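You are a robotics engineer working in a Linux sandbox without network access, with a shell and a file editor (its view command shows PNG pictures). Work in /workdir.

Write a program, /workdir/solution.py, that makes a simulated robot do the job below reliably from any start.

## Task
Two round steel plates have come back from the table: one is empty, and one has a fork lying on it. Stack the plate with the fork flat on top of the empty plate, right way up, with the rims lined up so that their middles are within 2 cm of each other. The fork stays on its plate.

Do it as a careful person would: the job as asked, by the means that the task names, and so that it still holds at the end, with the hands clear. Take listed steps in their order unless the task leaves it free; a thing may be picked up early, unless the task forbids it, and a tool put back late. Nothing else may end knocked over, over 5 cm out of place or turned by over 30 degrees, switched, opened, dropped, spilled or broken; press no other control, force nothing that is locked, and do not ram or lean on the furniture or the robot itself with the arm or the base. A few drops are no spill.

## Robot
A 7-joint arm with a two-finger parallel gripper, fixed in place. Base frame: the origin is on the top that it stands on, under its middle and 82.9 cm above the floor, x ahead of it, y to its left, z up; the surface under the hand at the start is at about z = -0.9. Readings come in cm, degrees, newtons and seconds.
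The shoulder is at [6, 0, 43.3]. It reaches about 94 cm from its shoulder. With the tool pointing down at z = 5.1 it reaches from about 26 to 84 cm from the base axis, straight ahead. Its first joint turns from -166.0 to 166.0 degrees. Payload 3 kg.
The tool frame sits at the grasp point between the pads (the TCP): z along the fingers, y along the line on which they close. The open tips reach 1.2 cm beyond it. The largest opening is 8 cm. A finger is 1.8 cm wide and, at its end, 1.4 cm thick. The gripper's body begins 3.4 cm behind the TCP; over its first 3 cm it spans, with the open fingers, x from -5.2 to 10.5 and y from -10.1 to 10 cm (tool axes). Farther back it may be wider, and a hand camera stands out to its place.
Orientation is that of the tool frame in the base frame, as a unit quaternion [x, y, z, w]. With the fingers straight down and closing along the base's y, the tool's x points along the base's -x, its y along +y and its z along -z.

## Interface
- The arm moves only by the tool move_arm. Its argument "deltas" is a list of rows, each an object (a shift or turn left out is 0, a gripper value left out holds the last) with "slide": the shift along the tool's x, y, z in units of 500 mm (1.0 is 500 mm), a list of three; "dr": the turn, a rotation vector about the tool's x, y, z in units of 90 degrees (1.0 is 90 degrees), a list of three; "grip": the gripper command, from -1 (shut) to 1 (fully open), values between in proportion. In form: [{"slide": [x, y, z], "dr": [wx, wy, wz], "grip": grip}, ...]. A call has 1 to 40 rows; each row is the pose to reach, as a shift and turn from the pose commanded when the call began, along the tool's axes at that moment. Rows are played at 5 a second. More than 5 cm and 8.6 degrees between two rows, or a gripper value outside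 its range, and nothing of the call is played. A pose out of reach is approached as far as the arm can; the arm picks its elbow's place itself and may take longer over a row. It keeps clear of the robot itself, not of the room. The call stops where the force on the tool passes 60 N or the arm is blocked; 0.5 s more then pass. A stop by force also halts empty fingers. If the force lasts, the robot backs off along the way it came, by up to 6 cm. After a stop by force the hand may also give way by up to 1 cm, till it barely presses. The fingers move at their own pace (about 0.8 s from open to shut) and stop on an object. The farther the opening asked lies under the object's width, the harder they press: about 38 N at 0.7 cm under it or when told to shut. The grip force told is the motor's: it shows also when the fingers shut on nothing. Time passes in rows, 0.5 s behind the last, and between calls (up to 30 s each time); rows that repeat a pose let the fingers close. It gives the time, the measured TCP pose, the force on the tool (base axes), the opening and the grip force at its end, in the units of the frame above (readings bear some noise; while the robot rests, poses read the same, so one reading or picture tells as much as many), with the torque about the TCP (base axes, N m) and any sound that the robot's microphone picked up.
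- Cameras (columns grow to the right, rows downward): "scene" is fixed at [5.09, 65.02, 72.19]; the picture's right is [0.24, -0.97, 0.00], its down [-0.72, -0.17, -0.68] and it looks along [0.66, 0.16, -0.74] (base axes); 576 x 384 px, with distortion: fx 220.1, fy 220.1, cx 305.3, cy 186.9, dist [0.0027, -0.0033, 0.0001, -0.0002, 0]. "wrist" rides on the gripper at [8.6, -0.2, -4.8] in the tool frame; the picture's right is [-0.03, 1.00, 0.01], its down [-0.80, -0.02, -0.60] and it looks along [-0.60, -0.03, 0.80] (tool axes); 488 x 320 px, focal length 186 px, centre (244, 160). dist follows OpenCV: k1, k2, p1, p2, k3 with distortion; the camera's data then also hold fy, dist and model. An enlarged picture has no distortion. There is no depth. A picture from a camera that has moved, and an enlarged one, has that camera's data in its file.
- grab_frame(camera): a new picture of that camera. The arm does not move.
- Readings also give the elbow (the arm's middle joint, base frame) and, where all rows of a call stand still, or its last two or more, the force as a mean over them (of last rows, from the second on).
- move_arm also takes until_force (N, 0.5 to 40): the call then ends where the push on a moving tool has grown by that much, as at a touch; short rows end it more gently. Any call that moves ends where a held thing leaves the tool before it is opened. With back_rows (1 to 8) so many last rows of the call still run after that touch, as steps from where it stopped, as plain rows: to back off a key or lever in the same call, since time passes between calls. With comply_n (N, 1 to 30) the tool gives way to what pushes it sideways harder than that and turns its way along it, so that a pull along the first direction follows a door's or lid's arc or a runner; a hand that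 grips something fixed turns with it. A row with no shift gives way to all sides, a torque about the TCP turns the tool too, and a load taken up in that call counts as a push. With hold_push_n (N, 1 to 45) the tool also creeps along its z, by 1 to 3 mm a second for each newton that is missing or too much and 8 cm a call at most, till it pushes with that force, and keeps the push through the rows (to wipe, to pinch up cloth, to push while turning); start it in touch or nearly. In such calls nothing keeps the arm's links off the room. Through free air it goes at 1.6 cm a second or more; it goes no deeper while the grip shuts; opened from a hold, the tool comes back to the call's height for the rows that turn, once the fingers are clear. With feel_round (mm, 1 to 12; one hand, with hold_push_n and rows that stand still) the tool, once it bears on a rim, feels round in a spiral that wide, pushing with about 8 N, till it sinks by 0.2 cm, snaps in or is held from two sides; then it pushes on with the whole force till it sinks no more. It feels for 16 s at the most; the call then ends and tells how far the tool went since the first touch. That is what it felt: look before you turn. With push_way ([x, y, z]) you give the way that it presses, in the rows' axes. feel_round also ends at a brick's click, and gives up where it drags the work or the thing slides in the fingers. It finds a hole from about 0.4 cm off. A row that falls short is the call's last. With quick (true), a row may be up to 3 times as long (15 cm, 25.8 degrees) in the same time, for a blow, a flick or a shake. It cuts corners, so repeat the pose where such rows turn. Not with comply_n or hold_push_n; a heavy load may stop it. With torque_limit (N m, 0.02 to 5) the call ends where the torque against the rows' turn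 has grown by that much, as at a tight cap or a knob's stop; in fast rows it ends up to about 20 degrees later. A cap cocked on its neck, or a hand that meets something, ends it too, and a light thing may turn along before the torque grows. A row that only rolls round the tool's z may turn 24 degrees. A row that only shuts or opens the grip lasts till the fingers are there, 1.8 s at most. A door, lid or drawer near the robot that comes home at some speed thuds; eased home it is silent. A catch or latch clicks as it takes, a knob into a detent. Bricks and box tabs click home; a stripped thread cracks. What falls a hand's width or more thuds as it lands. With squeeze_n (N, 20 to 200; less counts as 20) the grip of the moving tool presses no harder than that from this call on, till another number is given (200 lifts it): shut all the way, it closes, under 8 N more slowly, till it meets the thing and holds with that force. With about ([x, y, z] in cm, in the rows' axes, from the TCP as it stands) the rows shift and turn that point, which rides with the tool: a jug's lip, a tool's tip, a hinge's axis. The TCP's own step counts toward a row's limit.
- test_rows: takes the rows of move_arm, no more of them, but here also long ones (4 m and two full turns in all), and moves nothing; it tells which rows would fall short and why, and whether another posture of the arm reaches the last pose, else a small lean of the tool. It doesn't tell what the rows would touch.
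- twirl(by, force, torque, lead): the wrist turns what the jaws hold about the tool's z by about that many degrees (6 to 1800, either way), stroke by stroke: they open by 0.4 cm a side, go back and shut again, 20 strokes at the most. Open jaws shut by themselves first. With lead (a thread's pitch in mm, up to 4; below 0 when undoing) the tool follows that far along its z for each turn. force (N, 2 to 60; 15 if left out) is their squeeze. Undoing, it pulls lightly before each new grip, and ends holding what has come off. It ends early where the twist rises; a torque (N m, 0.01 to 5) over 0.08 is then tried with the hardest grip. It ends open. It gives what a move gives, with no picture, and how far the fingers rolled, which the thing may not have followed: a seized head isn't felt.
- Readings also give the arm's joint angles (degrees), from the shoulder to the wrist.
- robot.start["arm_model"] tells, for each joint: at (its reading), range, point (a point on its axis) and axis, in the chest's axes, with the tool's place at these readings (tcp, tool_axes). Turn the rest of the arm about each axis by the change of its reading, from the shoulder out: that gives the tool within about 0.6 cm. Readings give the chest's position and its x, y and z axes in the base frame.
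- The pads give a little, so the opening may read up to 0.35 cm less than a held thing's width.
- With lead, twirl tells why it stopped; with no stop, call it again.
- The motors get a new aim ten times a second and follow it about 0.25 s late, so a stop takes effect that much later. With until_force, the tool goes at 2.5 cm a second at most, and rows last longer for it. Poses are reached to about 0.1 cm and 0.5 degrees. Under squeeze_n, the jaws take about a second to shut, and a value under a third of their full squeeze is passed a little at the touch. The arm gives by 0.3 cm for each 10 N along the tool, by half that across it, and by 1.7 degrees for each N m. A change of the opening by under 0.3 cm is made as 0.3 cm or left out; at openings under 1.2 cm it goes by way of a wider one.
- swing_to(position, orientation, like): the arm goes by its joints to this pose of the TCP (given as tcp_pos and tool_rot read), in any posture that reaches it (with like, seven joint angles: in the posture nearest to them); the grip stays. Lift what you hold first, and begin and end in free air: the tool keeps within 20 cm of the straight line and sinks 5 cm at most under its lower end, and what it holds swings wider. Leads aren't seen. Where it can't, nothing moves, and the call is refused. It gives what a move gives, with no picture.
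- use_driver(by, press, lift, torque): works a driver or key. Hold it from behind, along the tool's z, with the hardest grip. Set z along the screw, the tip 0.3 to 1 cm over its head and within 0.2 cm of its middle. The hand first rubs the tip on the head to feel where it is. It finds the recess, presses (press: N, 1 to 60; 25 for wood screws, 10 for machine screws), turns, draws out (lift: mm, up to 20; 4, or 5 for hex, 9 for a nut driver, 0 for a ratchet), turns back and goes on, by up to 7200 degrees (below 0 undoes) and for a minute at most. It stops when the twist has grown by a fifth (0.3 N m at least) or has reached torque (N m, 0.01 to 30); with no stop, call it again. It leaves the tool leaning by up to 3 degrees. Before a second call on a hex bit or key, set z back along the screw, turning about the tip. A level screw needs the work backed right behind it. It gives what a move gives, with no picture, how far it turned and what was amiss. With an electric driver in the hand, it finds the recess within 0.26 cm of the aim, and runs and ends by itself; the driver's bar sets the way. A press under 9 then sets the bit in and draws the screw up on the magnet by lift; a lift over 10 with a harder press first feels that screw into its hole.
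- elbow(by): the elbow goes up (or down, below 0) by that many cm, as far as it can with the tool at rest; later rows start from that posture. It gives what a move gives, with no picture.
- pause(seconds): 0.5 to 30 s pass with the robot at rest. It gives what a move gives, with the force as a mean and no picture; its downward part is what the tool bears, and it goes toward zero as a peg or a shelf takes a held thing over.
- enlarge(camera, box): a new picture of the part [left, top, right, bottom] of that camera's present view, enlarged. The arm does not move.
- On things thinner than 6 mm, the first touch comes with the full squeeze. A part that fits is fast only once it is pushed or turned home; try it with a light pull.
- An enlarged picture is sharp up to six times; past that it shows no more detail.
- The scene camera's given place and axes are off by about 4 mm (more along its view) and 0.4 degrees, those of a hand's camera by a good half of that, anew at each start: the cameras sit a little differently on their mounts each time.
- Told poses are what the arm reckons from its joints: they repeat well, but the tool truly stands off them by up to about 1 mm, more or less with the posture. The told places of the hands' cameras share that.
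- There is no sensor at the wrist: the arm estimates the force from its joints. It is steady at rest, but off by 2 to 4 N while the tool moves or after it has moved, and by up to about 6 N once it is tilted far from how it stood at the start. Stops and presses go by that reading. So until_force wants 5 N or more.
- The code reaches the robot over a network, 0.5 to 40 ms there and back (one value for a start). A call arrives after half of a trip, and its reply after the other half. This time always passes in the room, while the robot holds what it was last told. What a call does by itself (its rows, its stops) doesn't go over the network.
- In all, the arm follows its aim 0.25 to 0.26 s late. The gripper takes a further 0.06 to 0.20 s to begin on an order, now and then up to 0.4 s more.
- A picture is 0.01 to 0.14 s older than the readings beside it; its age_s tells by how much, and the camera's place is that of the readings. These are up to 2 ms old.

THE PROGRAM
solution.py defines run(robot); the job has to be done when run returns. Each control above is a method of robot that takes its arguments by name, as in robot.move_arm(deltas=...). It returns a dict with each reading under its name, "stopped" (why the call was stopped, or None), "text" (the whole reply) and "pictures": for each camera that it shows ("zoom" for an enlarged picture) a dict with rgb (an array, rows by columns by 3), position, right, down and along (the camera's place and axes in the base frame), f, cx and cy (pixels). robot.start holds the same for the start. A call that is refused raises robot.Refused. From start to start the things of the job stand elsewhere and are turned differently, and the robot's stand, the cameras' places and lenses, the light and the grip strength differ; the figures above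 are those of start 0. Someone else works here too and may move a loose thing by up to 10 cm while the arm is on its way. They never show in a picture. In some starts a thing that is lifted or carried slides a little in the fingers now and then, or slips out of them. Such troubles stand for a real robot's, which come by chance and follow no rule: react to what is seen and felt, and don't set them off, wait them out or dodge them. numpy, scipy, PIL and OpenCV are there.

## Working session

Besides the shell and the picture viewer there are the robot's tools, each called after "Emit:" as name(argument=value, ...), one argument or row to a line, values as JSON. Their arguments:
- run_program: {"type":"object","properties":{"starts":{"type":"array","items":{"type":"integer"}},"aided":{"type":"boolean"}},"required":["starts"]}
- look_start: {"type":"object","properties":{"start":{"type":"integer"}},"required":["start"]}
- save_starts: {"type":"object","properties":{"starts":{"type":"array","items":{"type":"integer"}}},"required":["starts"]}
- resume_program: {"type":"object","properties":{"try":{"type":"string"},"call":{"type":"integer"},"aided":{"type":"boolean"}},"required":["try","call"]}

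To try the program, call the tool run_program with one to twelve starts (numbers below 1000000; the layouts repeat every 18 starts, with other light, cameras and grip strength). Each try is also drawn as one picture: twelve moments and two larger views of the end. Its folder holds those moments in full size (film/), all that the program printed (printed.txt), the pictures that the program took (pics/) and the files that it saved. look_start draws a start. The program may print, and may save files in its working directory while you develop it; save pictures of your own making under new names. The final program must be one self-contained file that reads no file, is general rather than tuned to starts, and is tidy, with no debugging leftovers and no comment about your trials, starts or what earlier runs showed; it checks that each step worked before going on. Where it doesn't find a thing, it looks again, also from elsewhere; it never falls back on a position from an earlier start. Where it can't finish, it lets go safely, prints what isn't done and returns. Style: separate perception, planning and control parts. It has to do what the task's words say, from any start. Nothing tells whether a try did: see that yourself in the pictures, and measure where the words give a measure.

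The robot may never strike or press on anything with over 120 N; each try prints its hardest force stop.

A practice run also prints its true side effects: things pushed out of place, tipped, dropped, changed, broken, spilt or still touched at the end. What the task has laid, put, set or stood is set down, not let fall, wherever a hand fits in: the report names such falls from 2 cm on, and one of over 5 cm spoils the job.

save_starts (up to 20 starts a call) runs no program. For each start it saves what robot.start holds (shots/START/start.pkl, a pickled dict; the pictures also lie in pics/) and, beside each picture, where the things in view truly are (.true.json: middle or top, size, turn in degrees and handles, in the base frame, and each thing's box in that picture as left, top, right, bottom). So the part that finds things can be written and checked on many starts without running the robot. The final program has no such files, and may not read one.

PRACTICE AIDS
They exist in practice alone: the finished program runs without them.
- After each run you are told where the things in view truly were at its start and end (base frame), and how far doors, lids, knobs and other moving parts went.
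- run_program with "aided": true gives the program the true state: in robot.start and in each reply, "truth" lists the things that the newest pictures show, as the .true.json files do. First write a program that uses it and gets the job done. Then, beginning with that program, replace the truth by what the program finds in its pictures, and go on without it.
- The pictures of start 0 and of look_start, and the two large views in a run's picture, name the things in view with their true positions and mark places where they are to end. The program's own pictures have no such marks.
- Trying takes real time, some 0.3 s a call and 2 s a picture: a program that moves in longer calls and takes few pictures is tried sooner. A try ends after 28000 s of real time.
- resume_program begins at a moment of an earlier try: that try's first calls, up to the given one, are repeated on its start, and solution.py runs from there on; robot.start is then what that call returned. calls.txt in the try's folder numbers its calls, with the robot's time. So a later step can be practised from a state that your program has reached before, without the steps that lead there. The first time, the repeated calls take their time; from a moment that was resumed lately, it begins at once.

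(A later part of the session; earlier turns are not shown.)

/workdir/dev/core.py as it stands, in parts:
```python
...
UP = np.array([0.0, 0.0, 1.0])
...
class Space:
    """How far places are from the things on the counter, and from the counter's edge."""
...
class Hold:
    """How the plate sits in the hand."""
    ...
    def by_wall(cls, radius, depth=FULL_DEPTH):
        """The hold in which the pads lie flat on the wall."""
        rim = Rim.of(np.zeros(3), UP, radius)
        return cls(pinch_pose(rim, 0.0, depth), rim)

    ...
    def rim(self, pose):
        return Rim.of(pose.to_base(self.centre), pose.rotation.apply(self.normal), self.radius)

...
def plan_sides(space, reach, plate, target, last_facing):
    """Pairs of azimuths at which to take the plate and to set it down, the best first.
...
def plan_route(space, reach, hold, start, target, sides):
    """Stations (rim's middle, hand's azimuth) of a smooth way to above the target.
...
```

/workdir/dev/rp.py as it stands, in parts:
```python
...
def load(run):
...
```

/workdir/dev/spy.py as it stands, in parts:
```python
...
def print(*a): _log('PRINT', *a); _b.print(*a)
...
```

```bash
cd /workdir && sed -n 480,960p dev/core.py
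```

```text
def measure_held(view, pose, expected):
    """The rim of the plate in the fingers, which may have turned or slid from where it is expected."""
    count = 6000
    scatter = DICE.normal(size=(count, 6)) * np.linspace(0, 1.3, count)[:, None]
    turns = Rotation.from_rotvec(scatter[:, :3] * [5, 5, 9], degrees=True)
    pinch = pose.to_base(scatter[:, 3:] * [0, 0.2, 0.4])
    guesses = Rim.of(pinch + turns.apply(expected.centre - pose.position), turns.apply(expected.normal), expected.radius)

    def pinch_on(rims):
        offset = pose.position - rims.centre
        height = (offset * rims.normal).sum(axis=-1)
        across = np.linalg.norm(offset - height[..., None] * rims.normal, axis=-1) - np.tan(np.radians(LEAN)) * height
        return np.stack([rims.radius, across, height], axis=-1)

    def between_pads(rims):
        return (pinch_on(rims) - pinch_on(expected)) / [FIXED, 0.3, 0.3]

    fits = [fit_rim([view], expected, between_pads, windows=(2, 1.5))]
    for most in (count // 4, count):
        fits += likely_fits([view], Rim(guesses.numbers[:most]), between_pads)
    return max(fits, key=lambda fit: fit.score - 0.01 * np.sum(between_pads(fit.rim) ** 2))


def measure_lower(views, upper, expected, place):
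    """The rim of the plate that shows from under the upper one."""
    return search_near([view.without_plate(upper, 2) for view in views], expected, place, 0.02, FIXED, FIXED)


def has_moved(view, rim):
    """Whether this picture shows the plate clearly elsewhere than it was."""
    fits = [fit for fit in spot_rims(view, rim.centre[2]) if level_distance(fit.rim.centre, rim.centre) < 14]
    return bool(fits) and fits[0].score > 0.55 and level_distance(fits[0].rim.centre, rim.centre) > 3


def sweep_heights(view, others):
    """The height of what each pixel shows, from matching patches in other views; NaN where unsure."""
    def average(image):
        return cv2.blur(image, (7, 7))

    size = view.grey.shape[::-1]
    corners = np.float32([[0.3, 0.1], [0.7, 0.1], [0.7, 0.5], [0.3, 0.5]]) * np.float32(size)
    levels = view.position[2] - 1 / np.linspace(1 / 400, 1 / 15, 110)
    own = cv2.GaussianBlur(np.sqrt(view.grey), (0, 0), 0.7)
    mean = average(own)
    variance = average(own * own) - mean * mean
    match = np.zeros((len(levels),) + own.shape, np.float32)
    for other in others:
        image = cv2.GaussianBlur(np.sqrt(other.grey), (0, 0), 0.7)
        for k, z in enumerate(levels):
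            warp = cv2.getPerspectiveTransform(np.float32(other.project(view.on_plane(corners, z))), corners)
            moved = cv2.warpPerspective(image, warp, size)
            seen = cv2.warpPerspective(other.usable, warp, size, flags=cv2.INTER_NEAREST)
            moved_mean = average(moved)
            shared = average(own * moved) - mean * moved_mean
            alike = 2 * shared / (variance + average(moved * moved) - moved_mean ** 2 + 0.02)
            match[k] += np.where(seen, alike, 0.5) / len(others)
    best, top = match.argmax(axis=0), match.max(axis=0)
    rival = np.where(abs(np.arange(len(levels))[:, None, None] - best) > 4, match, -1).max(axis=0)
    return np.where((top > 0.6) & (top - rival > 0.1) & (view.usable > 0), levels[best], np.nan)


def map_surroundings(views, place, rims, counter_z):
    """Points on the bare counter round a place, and on the edges of the things there other than the plates."""
    heights = [sweep_heights(view, [other for other in views if other is not view]) for view in views]
    counter, things = [], []
    for view, height in zip(views, heights):
        for rim in rims:
            view = view.without_plate(rim)
        rows, columns = np.nonzero((height > counter_z - 1) & (view.usable > 0))
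        points = view.on_plane(np.c_[columns, rows], height[rows, columns])
        votes = sum(abs(ndimage.map_coordinates(other_height, other.project(points).T[::-1], order=0, cval=np.nan)
                        - points[:, 2]) < 0.8 for other, other_height in zip(views, heights))
        slope = (view.slope * 1000).astype(np.int16)
        edges = cv2.Canny(slope[..., 0].copy(), slope[..., 1].copy(), 50, 90, L2gradient=True)[rows, columns] > 0
        sure = (votes >= 2) & (level_distance(points, place) < 42)
        counter.append(points[sure & (points[:, 2] < counter_z + 0.8)])
        things.append(points[sure & (points[:, 2] > counter_z + 1.7) & edges])
    return without_strays(np.vstack(counter), 40), without_strays(np.vstack(things), 8)


def without_strays(points, least):
    """The points that have at least so many points within a cm or two."""
    points = points[np.abs(points).max(axis=1, initial=0) < 130]
    if not len(points):
        return points
    cells = tuple(np.round(points - points.min(axis=0)).astype(int).T)
    counts = np.zeros(np.max(cells, axis=1) + 1, np.float32)
    np.add.at(counts, cells, 1)
    return points[27 * ndimage.uniform_filter(counts, 3, mode="constant")[cells] > least - 0.5]


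# ---------------------------------------------------------------- planning

class Space:
    """How far places are from the things on the counter, and from the counter's edge."""

    def __init__(self, counter, things, rims, counter_z):
        centres = np.array([rim.centre for rim in rims])
        self.origin = np.r_[centres[:, :2].min(axis=0) - 65, counter_z]
        shape = np.r_[np.ptp(centres[:, :2], axis=0) + 130, 36].astype(int)
        for rim in rims:
            own = (level_distance(things, rim.centre) < rim.radius + 1.8) & (things[:, 2] < rim.centre[2] + 0.9)
            things = things[~own]
        cells = np.round(things - self.origin).astype(int)
        cells = cells[((cells[:, :2] >= 0) & (cells[:, :2] < shape[:2])).all(axis=1)]
        tops = np.full(shape[:2], -1)
        np.maximum.at(tops, (cells[:, 0], cells[:, 1]), cells[:, 2])
        tops[tops > 12] = shape[2]      # the tops of tall things are not seen well
        grid = np.moveaxis(np.indices(shape), 0, -1) + self.origin
        solid = (np.arange(shape[2]) <= tops[..., None]) | ((grid >= MOUNT[0]) & (grid <= MOUNT[1])).all(axis=-1)
        self.distances = ndimage.distance_transform_edt(~solid)
        borne = np.vstack([counter] + [Rim.of(rim.centre, UP, rim.radius / 2).points() for rim in rims])
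        top = np.zeros(shape[:2], np.uint8)
        cv2.fillPoly(top, [cv2.convexHull(np.round(borne - self.origin)[:, [1, 0]].astype(np.int32, order="C"))], 1)
        self.insets = ndimage.distance_transform_edt(top) - ndimage.distance_transform_edt(1 - top)

    def clearance(self, points):
        return ndimage.map_coordinates(self.distances, np.moveaxis(points - self.origin, -1, 0), order=1, mode="nearest")

    def inset(self, points):
        return ndimage.map_coordinates(self.insets, np.moveaxis(points - self.origin, -1, 0)[:2], order=1, mode="nearest")


class Reach:
    """How far the arm has to stretch for a pose."""

    def __init__(self, start):
        model = start["arm_model"]
        shoulder, elbow, wrist, flange = np.array(model["point"])[[1, 3, 5, 6]]
        axis = unit(model["axis"][6])
        self.shoulder = np.array(start["chest position"]) + shoulder @ np.array(start["chest axes"])
        self.upper_arm = np.linalg.norm(elbow - shoulder)
        self.forearm = np.linalg.norm(wrist - elbow)
        self.hand_length = abs((np.array(model["tcp"]) - wrist) @ axis)
        self.wrist_offset = np.linalg.norm(np.cross(flange - wrist, axis))

    def bearing(self, point):
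        return azimuth_of(point - self.shoulder)

    def facing(self, pose):
        """The azimuth of the tool's y, counted within the range that the wrist can roll through."""
        middle = self.bearing(pose.position) + MIDDLE_ROLL
        return middle + wrapped(azimuth_of(pose.rotation.apply([0, 1, 0])) - middle)

    def twist(self, places, axes):
        """Zero unless the tool's axis passes by the elbow or behind it, where the wrist flips over."""
        outward = unit((places - self.shoulder) * [1, 1, 0])
        passing = places - axes * (self.hand_length + self.forearm) - self.shoulder
        ahead = (passing * outward).sum(axis=-1) - self.upper_arm - self.wrist_offset / 2
        return shortfall(np.hypot(np.cross(outward, passing)[..., 2], np.maximum(ahead, 0)), 16)

    def strain(self, pose):
        """Zero in the middle of the range, growing steeply toward a straight or a folded arm."""
        x, y, z = pose.to_tool(self.shoulder)
        stretch = np.hypot(np.hypot(x, y) - self.wrist_offset, z + self.hand_length)
        return 12 * (shortfall(self.upper_arm + self.forearm - stretch, 5) + shortfall(stretch - 22, 16))


def shortfall(values, wanted):
    """Zero for values that are large enough, one for zero, and more below it."""
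    return np.maximum(1 - np.asarray(values) / wanted, 0) ** 2


class Hold:
    """How the plate sits in the hand."""

    def __init__(self, pose, rim):
        self.radius = rim.radius
        self.centre = pose.to_tool(rim.centre)
        self.normal = pose.rotation.inv().apply(rim.normal)
        self.sag = np.degrees(np.arctan2(-self.normal[1], -self.normal[2])) - LEAN
        levelled = turn_about(np.cross(rim.normal, UP), rim.tilt) * pose.rotation
        self.level_rotation = turn_about(UP, -azimuth_of(-levelled.apply(self.centre))) * levelled

    @classmethod
    def by_wall(cls, radius, depth=FULL_DEPTH):
        """The hold in which the pads lie flat on the wall."""
        rim = Rim.of(np.zeros(3), UP, radius)
        return cls(pinch_pose(rim, 0.0, depth), rim)

    def without_sag(self):
        """The hold once the plate's far edge is borne."""
        pose = self.pose(np.zeros(3), 0.0)
        return Hold(Pose(pose.position, pose.rotation * turn_about([-1, 0, 0], self.sag)), self.rim(pose))

    def rim(self, pose):
        return Rim.of(pose.to_base(self.centre), pose.rotation.apply(self.normal), self.radius)

    def pose(self, centre, side, dip=0.0):
        """The pose for the rim's middle here, the hand at azimuth side, the far edge down by dip."""
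        rotation = turn_about(UP, side) * turn_about([0, -1, 0], dip) * self.level_rotation
        return Pose(centre - rotation.apply(self.centre), rotation)


def look_pose(reach, bearing, out, aside, pitch):
    """The hand camera high over the counter, its axis about pitch ahead of straight down."""
    rotation = turn_about(UP, bearing) * turn_about([0, 1, 0], 213 - pitch)
    camera = np.r_[reach.shoulder[:2], 38] + heading(bearing) * out + heading(bearing + 90) * aside
    return Pose(camera - rotation.apply(CAMERA_ON_TOOL), rotation)


def survey_poses(reach, place):
    """Three poses from which the hand camera sees a plate and what is round it."""
    distance = level_distance(place, reach.shoulder)
    out = np.clip(distance - 16, 32, 58)
    pitch = np.degrees(np.arctan2(distance - out, 36)) + 8
    return [look_pose(reach, reach.bearing(place), out + ahead, aside, pitch)
            for ahead, aside in ((-3, -4), (3, 0), (-3, 5))]


def overhead_way(reach, begin, end):
    """Poses that lead up, round the shoulder above everything on the counter, and to the end."""
    first, last = (pose.shifted(UP * max(TRAVEL_Z - pose.position[2], 0)) for pose in (begin, end))
    nearest = min(level_distance(pose.position, reach.shoulder) for pose in (first, last))
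    swing = reach.facing(last) - reach.facing(first)
    way = []
    for part in np.linspace(0, 1, 9):
        pose = first.toward(last.swung(-swing), part).swung(swing * part)
        too_near = max(nearest - level_distance(pose.position, reach.shoulder), 0)
        way.append(pose.shifted(heading(reach.bearing(pose.position)) * too_near))
    return way + [end]


def pinch_pose(rim, side, depth=0.0):
    """The fingers astride the wall at this azimuth, the hand's body clear of the counter."""
    outward = unit(heading(side) - (heading(side) @ rim.normal) * rim.normal)
    lean = np.radians(min(LEAN, LEAN + 3 + np.degrees(np.arcsin(outward[2]))))
    z = -rim.normal * np.cos(lean) - outward * np.sin(lean)
    y = outward * np.cos(lean) - rim.normal * np.sin(lean)
    position = rim.centre + outward * (rim.radius - PINCH_INSET) + z * depth
    return Pose(position, Rotation.from_matrix(np.c_[np.cross(y, z), y, z]))


def pinch_depth(rim, side, other):
    """How deep the fingers can go at this azimuth before they meet the other plate or the counter."""
    pose = pinch_pose(rim, side)
    x, y, z = pose.to_tool(other.points()).T
    under = (abs(x) < 1.5) & (y > -0.4) & (y < NARROW_OPENING / 2 + 2)
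    depth = min(FULL_DEPTH, z[under].min(initial=np.inf) - TIP)
    if lies_on(rim, other):
        depth = min(depth, pose.to_base(tip_corners(NARROW_OPENING))[:, 2].min() - other.foot().centre[2])
    return depth


def open_sides(reach, place):
    """Azimuths round a plate at which the wrist is well away from its stops."""
    return reach.bearing(place) + MIDDLE_ROLL + np.arange(-135.0, 136.0, 5.0)


def side_cost(space, reach, pose):
    """How cramped or strained the hand is at a pose and on the way down to it."""
    points = pose.to_base(HAND_POINTS) + np.arange(0, TRAVEL_Z, 3)[:, None, None] * UP
    return 20 * shortfall(space.clearance(points).min(), 5) + reach.strain(pose)


def plan_sides(space, reach, plate, target, last_facing):
    """Pairs of azimuths at which to take the plate and to set it down, the best first.

    Pads that face the way they faced before turn the plate least as they close.
    """
    picks, puts = open_sides(reach, plate.rim.centre), open_sides(reach, target.centre)
    seated = Rim.of(target.centre + SEAT_LIFT * UP, UP, plate.rim.radius)
    put_costs = np.array([side_cost(space, reach, pinch_pose(seated, side)) for side in puts])
    fork = plate.fork.middle + np.linspace(-0.55, 0.55, 23)[:, None] * FORK_LENGTH * heading(plate.fork.azimuth)
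    options = []
    for side in picks:
        depth = pinch_depth(plate.rim, side, target)
        pose = pinch_pose(plate.rim, side, depth)
        from_fork = level_distance(fork, pose.to_base([0, -1.8, TIP])).min()
        cost = side_cost(space, reach, pose) + 15 * shortfall(from_fork - 2, 4) + 8 * (FULL_DEPTH - depth)
        cost += 12 * reach.twist(pose.position, pose.axis)
        if last_facing is not None:
            cost += min(abs(wrapped(side - last_facing)) / 8, 1.5)
        totals = put_costs + ((puts - side) / 45) ** 2
        if depth >= LEAST_DEPTH and max(cost, put_costs[totals.argmin()]) < 15:
            options.append((cost + totals.min(), side, puts[totals.argmin()]))
    return [(pick, put) for _, pick, put in sorted(options)]


def plate_points(radius):
    """Points on the outside of a level plate, from the middle of its rim."""
    rim = Rim.of(np.zeros(3), UP, radius)
    foot = rim.foot().points()[::4]
    return np.vstack([rim.points()[::4], foot, foot[::2] * [0.65, 0.65, 1], foot[::5] * [0.3, 0.3, 1]])


def carry_height(centres, target, lift):
    """The carried rim's height: low over the counter, clear of the other plate when near it."""
    gap = level_distance(centres, target.centre) - 2 * target.radius
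    return target.centre[2] + np.interp(gap, [3, 8], [max(lift, PASS_LIFT), lift])


def plan_route(space, reach, hold, start, target, sides):
    """Stations (rim's middle, hand's azimuth) of a smooth way to above the target.

    The way stays over the counter and goes round things rather than over them,
    so that a plate that slips has little way to fall.
    """
    span = level_distance(start, target.centre)
    pulls = np.vstack([heading(np.arange(0, 360, 30.0) + azimuth_of(target.centre - start)) * span * size
                       for size in (0.25, 0.5)])
    t = np.linspace(0, 1, 21)[:, None]
    routes = ((1 - t) ** 3 * start + 3 * t * (1 - t) ** 2 * (start + pulls[:, None, None])
              + 3 * t ** 2 * (1 - t) * (target.centre + pulls[None, :, None]) + t ** 3 * target.centre)
    routes = routes.reshape(-1, len(t), 3)
    steps = np.diff(routes[..., :2], axis=1)
    way_costs = (0.05 * np.linalg.norm(steps, axis=2).sum(axis=1) + 0.3 * (np.diff(steps, axis=1) ** 2).sum(axis=(1, 2))
                 + 10 * shortfall(space.inset(routes), 9).sum(axis=1))
    plate = plate_points(hold.radius)
    options = []
    for lift in (LOW_LIFT, PASS_LIFT, 7.0, 12.0):
        routes[..., 2] = np.maximum(carry_height(routes, target, lift), start[2])
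        plate_gaps = space.clearance(routes[:, :, None] + plate).min(axis=2)
        for pace in (1.0, 0.6, 1.8, 3.0):
            azimuths = sides[0] + (sides[1] - sides[0]) * t[:, 0] ** pace
            poses = [hold.pose(np.zeros(3), side) for side in azimuths]
            hand_gaps = space.clearance(routes[:, :, None] + [pose.to_base(HAND_POINTS) for pose in poses]).min(axis=2)
            twists = reach.twist(routes + [pose.position for pose in poses], np.array([pose.axis for pose in poses]))
            costs = way_costs + 4 * (shortfall(plate_gaps, 4) + shortfall(hand_gaps, 4) + twists).sum(axis=1)
            gaps = np.minimum(plate_gaps, hand_gaps)
            costs[gaps.min(axis=1) < min(1.2, gaps[0, 0] - 0.3, gaps[0, -1] - 0.3)] = np.inf
            if np.isfinite(costs.min()):
                options.append((costs.min() + 0.2 * abs(pace - 1), routes[costs.argmin()].copy(), azimuths))
        if options:
            _, centres, azimuths = min(options, key=lambda option: option[0])
            return list(zip(centres, azimuths))
    raise Setback("there is no clear way to the empty plate")


def resting_pose(hold, pose, target):
    """The pose below this one at which the held plate's near edge is borne."""
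    centre = hold.rim(pose).centre
    lift = np.interp(level_distance(centre, target.centre), [0.5, 1.5, target.radius - 1, target.radius + 1],
                     [SEAT_LIFT, PLATE_HEIGHT, PLATE_HEIGHT, -0.2])
    return hold.without_sag().pose(np.r_[centre[:2], target.centre[2] + lift], azimuth_of(pose.position - centre))


def rim_at_rest(held, target):
    """About where a plate comes to lie that is let go here."""
    return Rim.of(np.r_[held.centre[:2], target.centre[2] + SEAT_LIFT * overlaps(held, target)], UP, held.radius)


def seating_poses(hold, target, side, steps):
    return [hold.pose(target.centre + heading(side) * back + UP * (SEAT_LIFT + height), side, dip)
            for back, height, dip in steps]


def fork_pose(rim, place, side, tip, roll):
    """The open finger tips just over the plate's floor at this place, closing along the azimuth side."""
    rotation = Rotation.from_euler("ZYX", [side - 90, 180 + tip, roll], degrees=True)
    rim_z = rim.centre[2] - (place - rim.centre)[:2] @ rim.numbers[3:5]
    lowest = rotation.apply(tip_corners(FORK_OPENING))[:, 2].min()
    return Pose(np.r_[(place - rotation.apply([0, 0, TIP]))[:2], rim_z - FORK_DEPTH - lowest], rotation)


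def plan_fork_slides(space, reach, plate, shift, turn):
    """Pairs of poses that pinch the fork's neck and then shift and turn it, the best first.

    Where the arm cannot do better, the fingers meet the fork askew and leave it a little turned.
    """
    rim, fork = plate
    middle = reach.bearing(rim.centre) + MIDDLE_ROLL
    across = middle + wrapped(fork.azimuth + 90 - middle)

    def best_pose(place, side, most_skew, tip, roll):
        choices = [(np.inf, None)]
        for skew in np.linspace(-most_skew, most_skew, 5):
            pose = fork_pose(rim, place, side + skew, tip, roll)
            clear_of_rim = ((pose.to_base(BODY_POINTS) - rim.centre) @ rim.normal).min() > 0.4
            if clear_of_rim and abs(side + skew - middle) < MOST_ROLL:
                choices.append((side_cost(space, reach, pose) + 4 * (skew / most_skew) ** 2, pose))
        return min(choices, key=lambda choice: choice[0])

    options = []
    for side, tip, roll in product(across + np.array([-180, 0, 180]), range(-28, 29, 4), range(-12, 13, 4)):
        first_cost, first = best_pose(fork.middle, side, 20, tip, roll)
        last_cost, last = best_pose(fork.middle + shift, side + turn, 6, tip, roll)
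        if max(first_cost, last_cost) < 14:
            options.append((first_cost + last_cost + (tip / 12) ** 2 + (roll / 5) ** 2, first, last))
    return [(first, last) for _, first, last in sorted(options, key=lambda option: option[0])]


def overlaps(upper, lower):
    return level_distance(upper.centre, lower.centre) < upper.radius + lower.radius - FOOT_INSET


def lies_on(upper, lower):
    return overlaps(upper, lower) and upper.centre[2] - lower.centre[2] > 0.5


def stand_alike(one, other):
    """Whether two rims can be those of like plates side by side."""
    return (not overlaps(one, other) and abs(one.radius / other.radius - 1) < 0.06
            and abs(one.centre[2] - other.centre[2]) < 2)


def is_borne(held, pose, lower):
    """Whether the held plate's middle or its far edge is well over the lower plate."""
    return level_distance([held.centre, 2 * held.centre - pose.position], lower.centre).min() < lower.radius - 3


def covers(upper, lower):
    return level_distance(upper.centre, lower.centre) < 2


def is_stacked(upper, lower):
    return (lies_on(upper, lower) and upper.centre[2] - lower.centre[2] < PLATE_HEIGHT + 0.5
            and upper.tilt < FLAT_WITHIN and level_distance(upper.centre, lower.centre) < CENTRED_WITHIN)


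# ----------------------------------------------------------------- control

class Arm:
    """The robot's moves and cameras, in poses of the base frame."""

    def __init__(self, robot):
        self.robot = robot
        self.state = robot.start
        self.camera_error = 0.0     # how far along the fingers the hand camera sits from its told place

    @property
    def pose(self):
        return Pose(self.state["tcp_pos"], Rotation.from_quat(self.state["tool_rot"]))

    @property
    def grips_wall(self):
        return WALL_IN_GRIP[0] < self.state["opening"] < WALL_IN_GRIP[1]

    def look(self, camera="wrist"):
        view = View(self.robot.grab_frame(camera=camera)["pictures"][camera])
        if camera != "wrist":
            return view
        view.position = view.position + self.camera_error * self.pose.axis
        return view.without_hand(self.pose, self.state["opening"])

    def rows(self, poses):
        here = self.pose
        return [{"slide": (here.to_tool(pose.position) / 50).tolist(), "dr": (here.turn_to(pose) / 90).tolist()}
                for pose in poses]

    def can_reach(self, poses):
        return "every row is in reach" in self.robot.test_rows(deltas=self.rows(poses))["text"]

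    def move(self, poses, step=4.0, turn=7.0, **options):
        """Go through the poses, easing in and out, by at most step and turn a row.

        Returns why the robot stopped on the way, or None.
        """
        poses = [self.pose] + list(poses)
        lengths = [max(np.linalg.norm(b.position - a.position) / step, np.linalg.norm(a.turn_to(b)) / turn, 1e-3)
                   for a, b in zip(poses, poses[1:])]
        marks = np.r_[0, np.cumsum(lengths)]
        count = int(np.ceil(marks[-1])) + 2
        speeds = np.minimum(np.minimum(np.arange(1, count + 1), np.arange(count, 0, -1)), 3)
        way = []
        for place in np.interp(np.cumsum(speeds) / speeds.sum() * marks[-1], marks, np.arange(len(poses))):
            k = min(int(place), len(poses) - 2)
            way.append(poses[k].toward(poses[k + 1], place - k))
        for first in range(0, len(way), 40):
            self.state = self.robot.move_arm(deltas=self.rows(way[first:first + 40]), **options)
            if self.state["stopped"]:
                return self.state["stopped"]
        return None

    def go(self, poses, step=4.0, turn=7.0):
        """A move through free air, which has to arrive."""
        stopped = self.move(poses, step, turn)
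        if stopped or np.linalg.norm(self.pose.position - poses[-1].position) > 1.5:
            raise Setback(f"the arm did not arrive ({stopped or 'out of reach'})")

    def feel(self, poses):
        """A slow move that ends at a touch; tells whether there was one."""
        return bool(self.move(poses, step=0.3, turn=1.0, until_force=TOUCH))

    def probe(self, pose):
        """Feel toward the pose until it is reached or two touches agree, since the force reading drifts."""
        touches = []
        while len(touches) < 4 and self.feel([pose]):
            touches.append(self.pose.position)
```

```bash
cd /workdir && sed -n 960,1420p dev/core.py
```

```text
            touches.append(self.pose.position)
            if len(touches) > 1 and np.linalg.norm(touches[-1] - touches[-2]) < 0.1:
                return True
        return False

    def set_opening(self, width):
        self.state = self.robot.move_arm(deltas=[{"grip": width / 4 - 1}])

    def release(self):
        """Open in two steps, so that the leaning outer finger does not come to bear on what is under it."""
        self.set_opening(self.state["opening"] + 0.5)
        self.move([self.pose.backed(0.3)])
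        self.set_opening(RELEASE_OPENING)

    def swing(self, pose, bearing):
        """Go to a pose by the joints, in a posture like the first one."""
        like = [bearing] + list(self.robot.start["joint angles"][1:])
        self.state = self.robot.swing_to(position=pose.position.tolist(), orientation=pose.rotation.as_quat().tolist(), like=like)

    def raise_elbow(self):
        with suppress(self.robot.Refused):
            self.state = self.robot.elbow(by=30)


class Job:
    """The steps of the job, each of which checks what it did."""

    def __init__(self, robot):
        self.robot = robot
        self.arm = Arm(robot)
        self.reach = Reach(robot.start)
        self.plate = None           # the plate with the fork
        self.target = None          # the empty plate's rim
        self.space = None
        self.hold = None
        self.trail = []             # the stations that the held plate has passed
        self.first_side = self.pick_side = self.put_side = None
        self.last_facing = None     # the azimuth that the pads faced when they last let go
        self.radius_spread = 0.3
        self.depth_doubt = 1.0      # how much deeper than it looks the counter may be
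        self.first_sight = None     # the plate with the fork as it lay at first
        self.plate_turn = 0.0       # how far the hand has turned it since
        self.fork_slides_left = 8
        self.returns_left = 2

    @property
    def held(self):
        return self.hold.rim(self.arm.pose)

    def run(self):
        for _ in range(ATTEMPTS):
            try:
                self.stack()
                self.report()
                return
            except (Setback, self.robot.Refused) as setback:
                print(f"Setback: {setback}.")
                with suppress(self.robot.Refused):
                    self.let_go()
        print("Not done: the plate with the fork is not stacked flat on the empty plate.")

    def stack(self):
        """Do what is left of the job, from wherever the plates lie now."""
        self.survey()
        while not overlaps(self.plate.rim, self.target) and self.slide_fork_back():
            self.survey()
        if covers(self.plate.rim, self.target):
            self.check_stack()
        if not is_stacked(self.plate.rim, self.target):
            self.pick()
            self.place()
            self.check_stack()
        if not is_stacked(self.plate.rim, self.target):
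            raise Setback("the plate does not lie flat and centred")

    def report(self):
        apart = level_distance(self.plate.rim.centre, self.target.centre)
        print(f"The plates are stacked: middles {apart:.1f} cm apart, tilt {self.plate.rim.tilt:.1f} degrees.")
        if not shows_fork(self.plate):
            print("Not done: the fork is not seen on its plate.")
        elif self.fork_has_slid():
            print("The fork is on its plate, but no longer lies as it did.")

    def can_travel(self, pose, *onward):
        return self.arm.can_reach(overhead_way(self.reach, self.arm.pose, pose) + list(onward))

    def travel(self, pose):
        """Go to a pose from above, swinging into another posture where a joint's stop is in the way."""
        way = overhead_way(self.reach, self.arm.pose, pose)
        if not self.arm.can_reach(way):
            self.arm.move(way[:1])
            self.arm.swing(way[-2], self.reach.bearing(pose.position))
            way = way[-1:]
        self.arm.go(way)

    def locate(self):
        """Rough rims of both plates, looking from further places until two views agree on each."""
        views = [self.arm.look("scene"), self.arm.look()]
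        agreed, suggested = agreed_places(views)
        bearing = self.reach.bearing((agreed + suggested + [self.arm.pose.position])[0])
        for turn in (0, 22, -22, 44, -44, 66, -66):
            if len(agreed) >= 2:
                break
            self.travel(look_pose(self.reach, np.clip(bearing + turn, -60, 90), 28, 0, 25))
            views += [self.arm.look("scene"), self.arm.look()]
            agreed, _ = agreed_places(views)
        if len(agreed) < 2:
            raise Setback("two plates are not in sight")
        return [Rim.of(place) for place in agreed[:2]]

    def survey(self):
        """Measure both plates and map what stands round them."""
        if not (self.plate and self.look_over([self.plate.rim, self.target])) and not self.look_over(self.locate()):
            raise Setback("a plate with a fork and an empty plate are not both seen clearly")
        self.first_sight = self.first_sight or self.plate

    def look_over(self, expected):
        """Look down on each expected plate; tells whether both plates were made out."""
        self.arm.set_opening(8.0)
        sightings, looks = [], []
        for aim in sorted(expected, key=lambda rim: -level_distance(rim.centre, self.reach.shoulder)):
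            views = []
            for pose in survey_poses(self.reach, aim.centre):
                self.travel(pose)
                views.append(self.arm.look())
            self.arm.raise_elbow()
            found = measure_plates(views, expected, self.radius_spread)
            looks.append((views, aim.centre, [plate.rim for plate in found]))
            sightings += [(level_distance(plate.rim.centre, aim.centre), plate) for plate in found]
        plates = []
        for _, plate in sorted(sightings, key=lambda sighting: sighting[0]):
            if len(plates) < 2 and all(level_distance(plate.rim.centre, known.rim.centre) > 3 for known in plates):
                plates.append(plate)
        plates.sort(key=lambda plate: -plate.fork.score)
        if len(plates) == 2 and shows_fork(plates[0]) and plates[0].fork.score > 1.5 * plates[1].fork.score:
            self.note_target(plates[1].rim, plates[0].rim)
        elif len(plates) != 1 or self.put_side is None:
            return False
        elif not (covers(plates[0].rim, self.target) and shows_fork(plates[0]) or lies_on(plates[0].rim, self.target)):
            return False
        self.plate = plates[0]
        counter_z = self.target.centre[2] - PLATE_HEIGHT
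        rims = [self.plate.rim, self.target]
        counter, things = zip(*(map_surroundings(views, place, rims + seen, counter_z) for views, place, seen in looks))
        self.space = Space(np.vstack(counter), np.vstack(things), rims, counter_z)
        return True

    def note_target(self, rim, other):
        """Keep the empty plate's place. Its height stays as it was found before, or is that of both plates."""
        if self.target:
            z = self.target.centre[2]
        else:
            z = (rim.centre[2] + other.centre[2]) / 2 if stand_alike(rim, other) else rim.centre[2]
        self.target = Rim.of(np.r_[rim.centre[:2], z], UP, rim.radius)

    def fork_has_slid(self):
        shift, turn = fork_way_back(self.plate, self.first_sight, self.plate_turn)
        return shows_fork(self.plate) and (np.linalg.norm(shift) > FORK_WITHIN or abs(turn) > FORK_TURN_WITHIN)

    def slide_fork_back(self):
        """Draw a fork that has slid back to where it lay, without lifting it; tells whether it tried."""
        if not (self.fork_has_slid() and self.fork_slides_left):
            return False
        way_back = fork_way_back(self.plate, self.first_sight, self.plate_turn)
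        for first, last in plan_fork_slides(self.space, self.reach, self.plate, *way_back)[:20]:
            if self.can_travel(first, last):
                self.fork_slides_left -= 1
                self.slide_fork(first, last)
                return True
        return False

    def slide_fork(self, first, last):
        self.arm.set_opening(FORK_OPENING)
        self.travel(first.shifted(3.5 * UP))
        if self.arm.probe(first):
            self.arm.go([self.arm.pose.shifted(0.2 * UP)])
        self.arm.set_opening(0.0)
        if self.arm.state["opening"] > WALL_IN_GRIP[0]:
            self.arm.probe(last.shifted(self.arm.pose.position - first.position))
        self.arm.set_opening(self.arm.state["opening"] + 1.4)
        self.arm.go([self.arm.pose.backed(4.5)], step=1.0)

    def choose_sides(self):
        rim = self.plate.rim
        for pick, put in plan_sides(self.space, self.reach, self.plate, self.target, self.last_facing)[:15]:
            grasp = pinch_pose(rim, pick, FULL_DEPTH)
            seated = Hold.by_wall(rim.radius).pose(self.target.centre + SEAT_LIFT * UP, put)
            if self.can_travel(grasp, seated.shifted(3 * UP), seated):
                self.pick_side, self.put_side = pick, put
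                self.first_side = pick if self.first_side is None else self.first_side
                return
        raise Setback("the hand has no clear place within reach at the plates")

    def pick(self):
        """Come down on the wall, looking twice on the way, and pinch it as deep as there is room."""
        self.choose_sides()
        rim, side, views = self.plate.rim, self.pick_side, []
        self.arm.set_opening(OPENING)
        self.travel(pinch_pose(rim, side).shifted(11.5 * UP))
        rim = self.look_again(views, rim)
        self.arm.go([pinch_pose(rim, side).backed(3)], step=3.0)
        rim = self.look_again(views, rim)
        on_rim, room = pinch_pose(rim, side), pinch_depth(rim, side, self.target)
        astride = max(room - FULL_DEPTH, LEAST_DEPTH)
        if self.arm.probe(pinch_pose(rim, side, astride)) and on_rim.to_tool(self.arm.pose.position)[2] < astride - 0.5:
            raise Setback("the fingers met something before they were astride the wall")
        self.arm.set_opening(NARROW_OPENING)
        touched = self.arm.probe(pinch_pose(rim, side, room + self.depth_doubt))
        deeper = on_rim.to_tool(self.arm.pose.position)[2] - room
        self.arm.go([self.arm.pose.backed(0.1 if touched else deeper)])
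        self.arm.set_opening(0.0)
        if not self.arm.grips_wall:
            raise Setback("the fingers did not close on the plate's wall")
        self.note_close_look(rim)
        if touched and room == FULL_DEPTH and not overlaps(rim, self.target):
            self.note_touch(deeper)
        depth = pinch_pose(self.plate.rim, side).to_tool(self.arm.pose.position)[2]
        self.hold, self.trail = Hold.by_wall(rim.radius, depth), []

    def look_again(self, views, rim):
        """The rim refined by one more picture, which has to show it where it was."""
        views.append(self.arm.look())
        fit = search_near(views, rim, 0.3, 0.3, 0.7, self.radius_spread / 3)
        if judge_rim(views[-1:], fit.rim).score < 0.55 or np.linalg.norm(fit.rim.centre - rim.centre) > 1.5:
            raise Setback("the plate with the fork is no longer where it was")
        return fit.rim

    def note_close_look(self, rim):
        """Keep the rim as seen from close by; a like plate on the same counter shares its size and height."""
        self.plate, self.radius_spread = self.plate._replace(rim=rim), FIXED
        if stand_alike(rim, self.target):
            self.target = Rim.of(np.r_[self.target.centre[:2], rim.centre[2]], UP, rim.radius)

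    def note_touch(self, deeper):
        """The counter was felt this much deeper than it looked: correct the camera and what it measured."""
        self.arm.camera_error += deeper
        self.depth_doubt = 0.35
        shift = deeper * self.arm.pose.axis
        self.plate = self.plate._replace(rim=self.plate.rim.shifted(shift))
        self.target = self.target.shifted(shift * UP)

    def note_put_down(self, rim):
        self.plate, self.hold = self.plate._replace(rim=rim), None
        self.plate_turn += azimuth_of(self.arm.pose.position - rim.centre) - self.pick_side
        self.last_facing = self.reach.facing(self.arm.pose)

    def check_grip(self):
        if not self.arm.grips_wall:
            raise Setback("the plate slipped out of the fingers")

    def measure_hold(self):
        """Measure how the plate hangs in the fingers now; returns the picture."""
        view = self.arm.look()
        fit = measure_held(view, self.arm.pose, self.held)
        if fit.score < 0.55:
            raise Setback("the plate is not seen clearly in the hand")
        self.hold = Hold(self.arm.pose, fit.rim)
        return view

    def check_hold(self):
        view = self.measure_hold()
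        if self.hold.sag > MOST_SAG:
            self.trail = []
            raise Sag("the plate sags in the fingers")
        return view

    def check_target(self):
        if has_moved(self.arm.look("scene").without_plate(self.held), self.target):
            raise Setback("the empty plate is no longer where it was")

    def bring(self, stations, step=2.0):
        """Move the held plate, level, through the stations."""
        poses = [self.hold.pose(*station) for station in stations]
        stopped = self.arm.move(poses, step, turn=4.0)
        self.check_grip()
        misses = [np.linalg.norm(pose.position - self.arm.pose.position) for pose in poses]
        self.trail += stations[:int(np.argmin(misses)) + 1]
        if stopped or misses[-1] > 1.0:
            raise Setback(f"the plate did not get where it was to go ({stopped or 'out of reach'})")

    def level_at(self, height, side):
        """Look at the held plate and level it at this height until it is seen so; returns its station."""
        for _ in range(4):
            self.check_hold()
            held = self.held
            side += wrapped(azimuth_of(self.arm.pose.position - held.centre) - side)
            station = np.r_[held.centre[:2], height], side
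            if held.tilt < 2.5 and abs(held.centre[2] - height) < 0.7:
                return station
            self.bring([station], step=0.7)
        raise Setback("the plate does not stay level in the fingers")

    def lift(self):
        """Lift the plate clear of what it stands on; returns its station."""
        rim = self.plate.rim
        height = max(carry_height(rim.centre, self.target, LOW_LIFT), rim.points()[:, 2].max() + 0.8)
        self.bring([(np.r_[rim.centre[:2], height], self.pick_side)], step=0.7)
        return self.level_at(height, self.pick_side)

    def carry(self):
        """Bring the plate over the empty one, looking again before the rims cross."""
        centre, side = self.lift()
        self.check_target()
        route = plan_route(self.space, self.reach, self.hold, centre, self.target, (side, self.put_side))
        apart = [level_distance(place, self.target.centre) > 2 * self.target.radius + 1 for place, _ in route]
        crossing = apart.index(False)
        self.trail = []
        if crossing > 1:
            self.bring(route[:crossing])
            centre, side = route[crossing - 1]
            self.level_at(centre[2], side)
        self.bring(route[crossing:])

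    def find_target_below(self, view, spread):
        """Measure the empty plate anew where it shows from under the held one; tells whether it does."""
        fit = measure_lower([view], self.held, self.target, spread)
        shows = fit.score > 0.6 and fit.seen > 0.08
        if shows:
            self.target = fit.rim
        return shows

    def line_up(self):
        """Centre the held plate, level, over the empty one."""
        for attempt in range(5):
            if not self.find_target_below(self.check_hold(), 0.3 if attempt else 1.2):
                raise Setback("the empty plate is not seen under the held one")
            held = self.held
            if attempt and level_distance(held.centre, self.target.centre) < 0.5 and held.tilt < 1 + attempt:
                return
            self.bring([(self.target.centre + HOVER_LIFT * UP, self.put_side)], step=0.7)
        self.trail = []
        raise Setback("the rims do not line up")

    def slide_over(self):
        """Let the lower rim bear a sagging plate, and slide it on that rim to just short of its seat."""
        centre = self.held.centre
        side = self.put_side + wrapped(azimuth_of(self.arm.pose.position - centre) - self.put_side)
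        self.find_target_below(self.arm.look(), 1.2)
        self.hold = self.hold.without_sag()
        end = self.target.centre + SLIDE_LIFT * UP + heading(self.put_side)
        self.bring([(np.r_[centre[:2], end[2]] + heading(side), side), (end, self.put_side)], step=0.7)
        self.find_target_below(self.measure_hold(), 0.5)
        self.hold = self.hold.without_sag()

    def lower(self, steps):
        """Lower the held plate until something bears; returns how far it still is over its seat."""
        self.trail = []
        poses = seating_poses(self.hold, self.target, self.put_side, steps)
        self.arm.move(poses, step=0.3, turn=1.0, until_force=1.5 * TOUCH)
        self.check_grip()
        return self.held.centre[2] - self.target.centre[2] - SEAT_LIFT

    def grip_higher(self, gap):
        """Rest the plate's far edge in the lower plate, then pinch the wall higher up."""
        self.lower([(0.0, 0.0, np.degrees(gap / self.hold.radius))])
        rim, higher = self.held, self.arm.pose.backed(gap + 0.45)
        self.arm.release()
        self.arm.go([higher])
        self.arm.set_opening(0.0)
        self.hold = Hold(self.arm.pose, rim)
        self.check_grip()

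    def seat(self, steps):
        """Lower the plate into the other, gripping higher where the outer finger meets the lower rim first."""
        gap = self.lower(steps)
        if gap > 1.3:
            raise Setback("the plate was stopped above the empty one")
        if gap > 0.15:
            if self.arm.pose.position[2] < self.target.centre[2] + SEAT_LIFT + 0.2:
                self.grip_higher(gap)
            self.check_hold()
            self.lower(steps[-2:])
        self.note_put_down(self.held)
        self.arm.release()
        self.arm.go([self.arm.pose.backed(4)], step=0.8)

    def place(self):
        """Set the plate into the empty one; if it sags with its far edge already over that one, slide it in."""
        try:
            self.carry()
            self.line_up()
        except Sag:
            if not is_borne(self.held, self.arm.pose, self.target):
                raise
            self.slide_over()
            self.seat(OVER_NEAR_RIM)
        else:
            self.seat(FAR_EDGE_FIRST)

    def check_stack(self):
        """Measure the stack and see to a fork that has slid."""
        self.inspect()
        while covers(self.plate.rim, self.target) and self.slide_fork_back():
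            self.inspect()
        if covers(self.plate.rim, self.target) and self.fork_has_slid() and self.fork_slides_left and self.returns_left:
            self.returns_left -= 1
            self.carry_back()
            raise Setback("the fork slid to where the hand could not reach it")

    def carry_back(self):
        """Set the plate down where it stood at first, so that the hand can reach its fork."""
        rim = self.plate.rim
        home = Rim.of(np.r_[self.first_sight.rim.centre[:2], self.target.centre[2]], UP, rim.radius)
        seen = self.look_over([rim, home])
        self.plate = self.plate._replace(rim=rim)     # from afar the two rims of a stack run together
        if not (seen and self.fork_has_slid()):
            raise Setback("the views do not agree on where the fork lies")
        if self.space.clearance(home.centre + plate_points(home.radius)).min() < 0.5:
            raise Setback("the plate's first place is no longer free")
        self.pick()
        _, side = self.lift()
        self.trail = []
        self.bring(plan_route(self.space, self.reach, self.hold, home.centre, self.target, (self.first_side, side))[::-1])
        self.trail = []
        self.check_hold()
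        self.let_go()

    def inspect(self):
        """Measure the stack and its fork from close by while the hand rises from it."""
        seated = rim_at_rest(self.plate.rim, self.target)
        close = pinch_pose(seated, self.put_side).backed(3.6)
        if np.linalg.norm(close.position - self.arm.pose.position) > 3:
            self.arm.set_opening(RELEASE_OPENING)
            self.travel(close)
        views = [self.arm.look()]
        for _ in range(2):
            self.arm.go([self.arm.pose.shifted(8 * UP)])
            views.append(self.arm.look())
        upper = search_plate(views, seated, 0.5, 0.3, 3.5, FIXED)
        lower = measure_lower(views, upper.rim, self.target, 0.4)
        if upper.score < 0.55:
            raise Setback("the plate is not seen where it was set down")
        if lower.score > 0.6 and lower.seen > 0.05:
            self.target = lower.rim
        self.plate = Plate(upper.rim, find_fork(views[1:], upper.rim))

    def let_go(self):
        """Take a held plate back and set it down, then lift the open hand away."""
        if self.hold and self.arm.grips_wall and self.trail:
            self.arm.move([self.hold.pose(*station) for station in reversed(self.trail)], step=2.0, turn=4.0)
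        if self.hold and self.arm.grips_wall:
            self.arm.probe(resting_pose(self.hold, self.arm.pose, self.target))
        if self.hold:
            self.note_put_down(rim_at_rest(self.held, self.target))
        if self.arm.state["opening"] < RELEASE_OPENING - 0.3:
            self.arm.release()
        if self.arm.pose.position[2] < TRAVEL_Z - 5:
            self.arm.move([self.arm.pose.backed(4)], step=1.0)
            self.arm.move([self.arm.pose.shifted((TRAVEL_Z - self.arm.pose.position[2]) * UP)])


def run(robot):
    Job(robot).run()
```

```bash
cd /workdir && cat dev/rp.py && cat dev/ed.py && ls runs | tail -60 | tr '\n' ' '; ls runs/035_start130 | head -20
```

```text
import pickle,sys,numpy as np
from core import *
np.set_printoptions(precision=1,suppress=True,linewidth=200)
def load(run):
    d=pickle.load(open(f'/workdir/runs/{run}/data.pkl','rb'))
    P=[p for p in d['P'] if 'look_over' in p['who']][:6]
    class R: start=d['start']; Refused=KeyError
    j=Job(R); it=iter(P)
    def look():
        p=next(it); s=p['state']; return View(p['pic']).without_hand(Pose(s['tcp_pos'],Rotation.from_quat(s['tool_rot'])),s['opening'])
    j.arm.look=look; j.travel=lambda p:0; j.arm.raise_elbow=lambda:0; j.arm.set_opening=lambda w:0
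    T=P[-1]['T']
    j.look_over([Rim.of(np.add(T[k]['centre'],[0,0,1.2])) for k in 'ab'])
    return j
def draw(j,route=None):
    s=j.space; h=(s.distances==0).sum(axis=2)
    im=np.zeros(h.shape+(3,),np.uint8); im[s.insets>0]=70
    im[h>0]=cv2.applyColorMap(np.uint8(np.clip(h*20,0,255)),cv2.COLORMAP_JET)[h>0]
    K=4; im=cv2.resize(im,None,fx=K,fy=K,interpolation=0); px=lambda p:tuple(int(v) for v in ((p-s.origin)[[1,0]]+.5)*K)
    for r in(j.plate.rim,j.target): cv2.circle(im,px(r.centre),int(12.5*K),(255,255,255),1)
    for c,a in route or []: cv2.line(im,px(c),px(c+12.5*heading(a)),(0,255,0),1)
    return im[45*K:150*K,40*K:125*K]
if __name__=='__main__':
    I=[]
    for r in sys.argv[1:]:
        j=load(r); sides=plan_sides(j.space,j.reach,j.plate,j.target,None)
        route=plan_route(j.space,j.reach,Hold.by_wall(12.55),j.plate.rim.centre+1.9*UP,j.target,sides[0]); print(r,np.array(sides[:3]).ravel(),route[0][0])
        I.append(draw(j,route)); pickle.dump((j.space,j.reach,j.plate,j.target),open(f'/tmp/{r}.pkl','wb'))
    cv2.imwrite('view.png',np.hstack(I))
class Ed:
    def __init__(s,f='/workdir/dev/core.py'): s.f=f; s.s=open(f).read()
    def rep(s,a,b):
        assert s.s.count(a)==1,(s.s.count(a),a)
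        s.s=s.s.replace(a,b); open(s.f,'w').write(s.s)
    def between(s,a,b,new):
        i=s.s.index(a);j=s.s.index(b,i); s.s=s.s[:i]+new+s.s[j:]; open(s.f,'w').write(s.s)
017_start41 017_start42 017_start43 018_start118 018_start32 019_start118 019_start123 019_start36 020_start118 021_start10 021_start15 021_start19 021_start28 021_start30 021_start5 022_start5 023_start5 024_start10 024_start19 024_start28 024_start5 025_start108 025_start123 025_start3 025_start32 025_start7 026_start108 026_start118 026_start123 026_start32 026_start39 026_start44 027_start10 027_start118 027_start30 027_start44 027_start5 028_start10 029_start46 029_start50 029_start54 030_start50 031_start108 031_start109 031_start122 032_start10 032_start122 032_start44 033_start10 033_start44 033_start50 034_start50 035_start126 035_start128 035_start130 035_start132 035_start134 035_start136 035_start138 035_start140 calls.txt
data.pkl
film
film.png
log.txt
pics
printed.txt
solution.py
```

```bash
cd /workdir/dev && nproc && ls -d ../runs/*/data.pkl | wc -l && cat > cache_sp.py <<'E'
import sys,pickle,os,glob,numpy as np, core, rp
from multiprocessing import Pool
def one(run):
    f=f'/tmp/sp_{run}.pkl'
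    if os.path.exists(f): return run,'cached'
    got={}
    S=core.Space
    class Sp(S):
        def __init__(s,*a): got['a']=a; S.__init__(s,*a)
    core.Space=Sp
    try:
        j=rp.load(run)
        pickle.dump((got['a'],j.reach,j.plate,j.target),open(f,'wb'))
        r='ok'
    except BaseException as e: r=repr(e)[:60]
    core.Space=S
    return run,r
if __name__=='__main__':
    runs={}
    for p in sorted(glob.glob('/workdir/runs/*/data.pkl')):
        r=p.split('/')[-2]
        if int(r[:3])>=12: runs[r.split('_')[1]]=r
    with Pool(4) as P:
        out=P.map(one,list(runs.values()),1)
    print(len(out),[o for o in out if o[1] not in('ok','cached')])
E
time OMP_NUM_THREADS=1 OPENBLAS_NUM_THREADS=1 python3 cache_sp.py
```

```text
2
122
47 [('012_start111', "KeyError('a')"), ('012_start112', "KeyError('a')"), ('012_start113', "KeyError('a')"), ('012_start114', "KeyError('a')"), ('012_start115', "KeyError('a')"), ('012_start116', "KeyError('a')"), ('013_start117', "KeyError('a')"), ('013_start119', "KeyError('a')"), ('013_start120', "KeyError('a')"), ('013_start124', "KeyError('a')"), ('013_start125', "KeyError('a')"), ('034_start50', "IndexError('list index out of range')")]
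real	5m54.899s
user	11m23.465s
sys	0m14.210s
```

```bash
cd /workdir/dev && cat > comp.py <<'E'
import sys,pickle,glob,numpy as np
from core import *
import rp
I=[]
for f in sorted(glob.glob('/tmp/sp_*.pkl')):
    a,reach,plate,target=pickle.load(open(f,'rb'))
    s=Space(*a); h=(s.distances==0); h=h.sum(axis=2)*h[...,0]
    lab,n=ndimage.label(ndimage.binary_dilation(h>0,np.ones((3,3))),np.ones((3,3)))
    out=[]
    for k in range(1,n+1):
        m=(lab==k)&(h>0); xy=np.argwhere(m)+s.origin[:2]
        d=min(np.linalg.norm(xy-r.centre[:2],axis=1).min()-12.5 for r in (plate.rim,target))
        if m.sum()<12 and d<9: out.append(f'{m.sum()}c h{h[m].max()} d{d:.0f}')
    sides=plan_sides(s,reach,plate,target,None)
    route=plan_route(s,reach,Hold.by_wall(12.55),plate.rim.centre+1.9*UP,target,sides[0])
    st=int(f[:-4].split('start')[1])
    print(f[8:-4],'L',st%18,'lift %.1f'%(route[0][0][2]-target.centre[2]),'turn %.0f'%(sides[0][1]-sides[0][0]),out)
E
python3 comp.py
```

```text
015_start110 L 2 lift 1.9 turn 1 ['8c h4 d4']
016_start1 L 1 lift 2.1 turn 0 []
016_start121 L 13 lift 1.9 turn -2 ['6c h11 d6']
016_start2 L 2 lift 1.9 turn 1 []
017_start40 L 4 lift 1.9 turn 7 ['1c h11 d5', '2c h4 d1']
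017_start41 L 5 lift 2.0 turn 1 []
017_start42 L 6 lift 2.0 turn 13 ['10c h6 d8']
017_start43 L 7 lift 1.9 turn 1 ['2c h36 d-6']
019_start36 L 0 lift 1.9 turn -1 []
021_start15 L 15 lift 1.9 turn -2 ['6c h11 d3']
024_start19 L 1 lift 1.9 turn 0 []
024_start28 L 10 lift 1.9 turn 3 []
025_start3 L 3 lift 2.0 turn 2 ['2c h36 d7']
025_start7 L 7 lift 2.0 turn 11 ['2c h36 d1']
026_start123 L 15 lift 2.0 turn -2 []
026_start32 L 14 lift 7.0 turn 64 []
026_start39 L 3 lift 1.9 turn -2 ['2c h36 d4']
027_start118 L 10 lift 2.3 turn 3 ['6c h5 d0', '4c h3 d5']
027_start30 L 12 lift 2.1 turn 14 ['9c h12 d6']
027_start5 L 5 lift 1.9 turn 1 ['2c h12 d6']
029_start46 L 10 lift 2.2 turn 9 []
029_start54 L 0 lift 2.0 turn -1 ['5c h3 d4']
031_start108 L 0 lift 2.0 turn -1 []
031_start109 L 1 lift 1.9 turn 0 ['3c h3 d2']
032_start122 L 14 lift 1.9 turn 69 []
033_start10 L 10 lift 2.1 turn 3 []
033_start44 L 8 lift 1.9 turn 0 []
035_start126 L 0 lift 1.9 turn -1 ['2c h8 d5']
035_start128 L 2 lift 2.1 turn 1 []
035_start130 L 4 lift 7.0 turn 52 ['4c h11 d7', '3c h7 d3', '1c h5 d1']
035_start132 L 6 lift 1.9 turn 13 ['11c h36 d1', '11c h5 d8']
035_start134 L 8 lift 1.9 turn 0 ['5c h4 d3']
035_start136 L 10 lift 1.9 turn 3 []
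035_start138 L 12 lift 1.9 turn 9 []
035_start140 L 14 lift 1.9 turn 69 []
```

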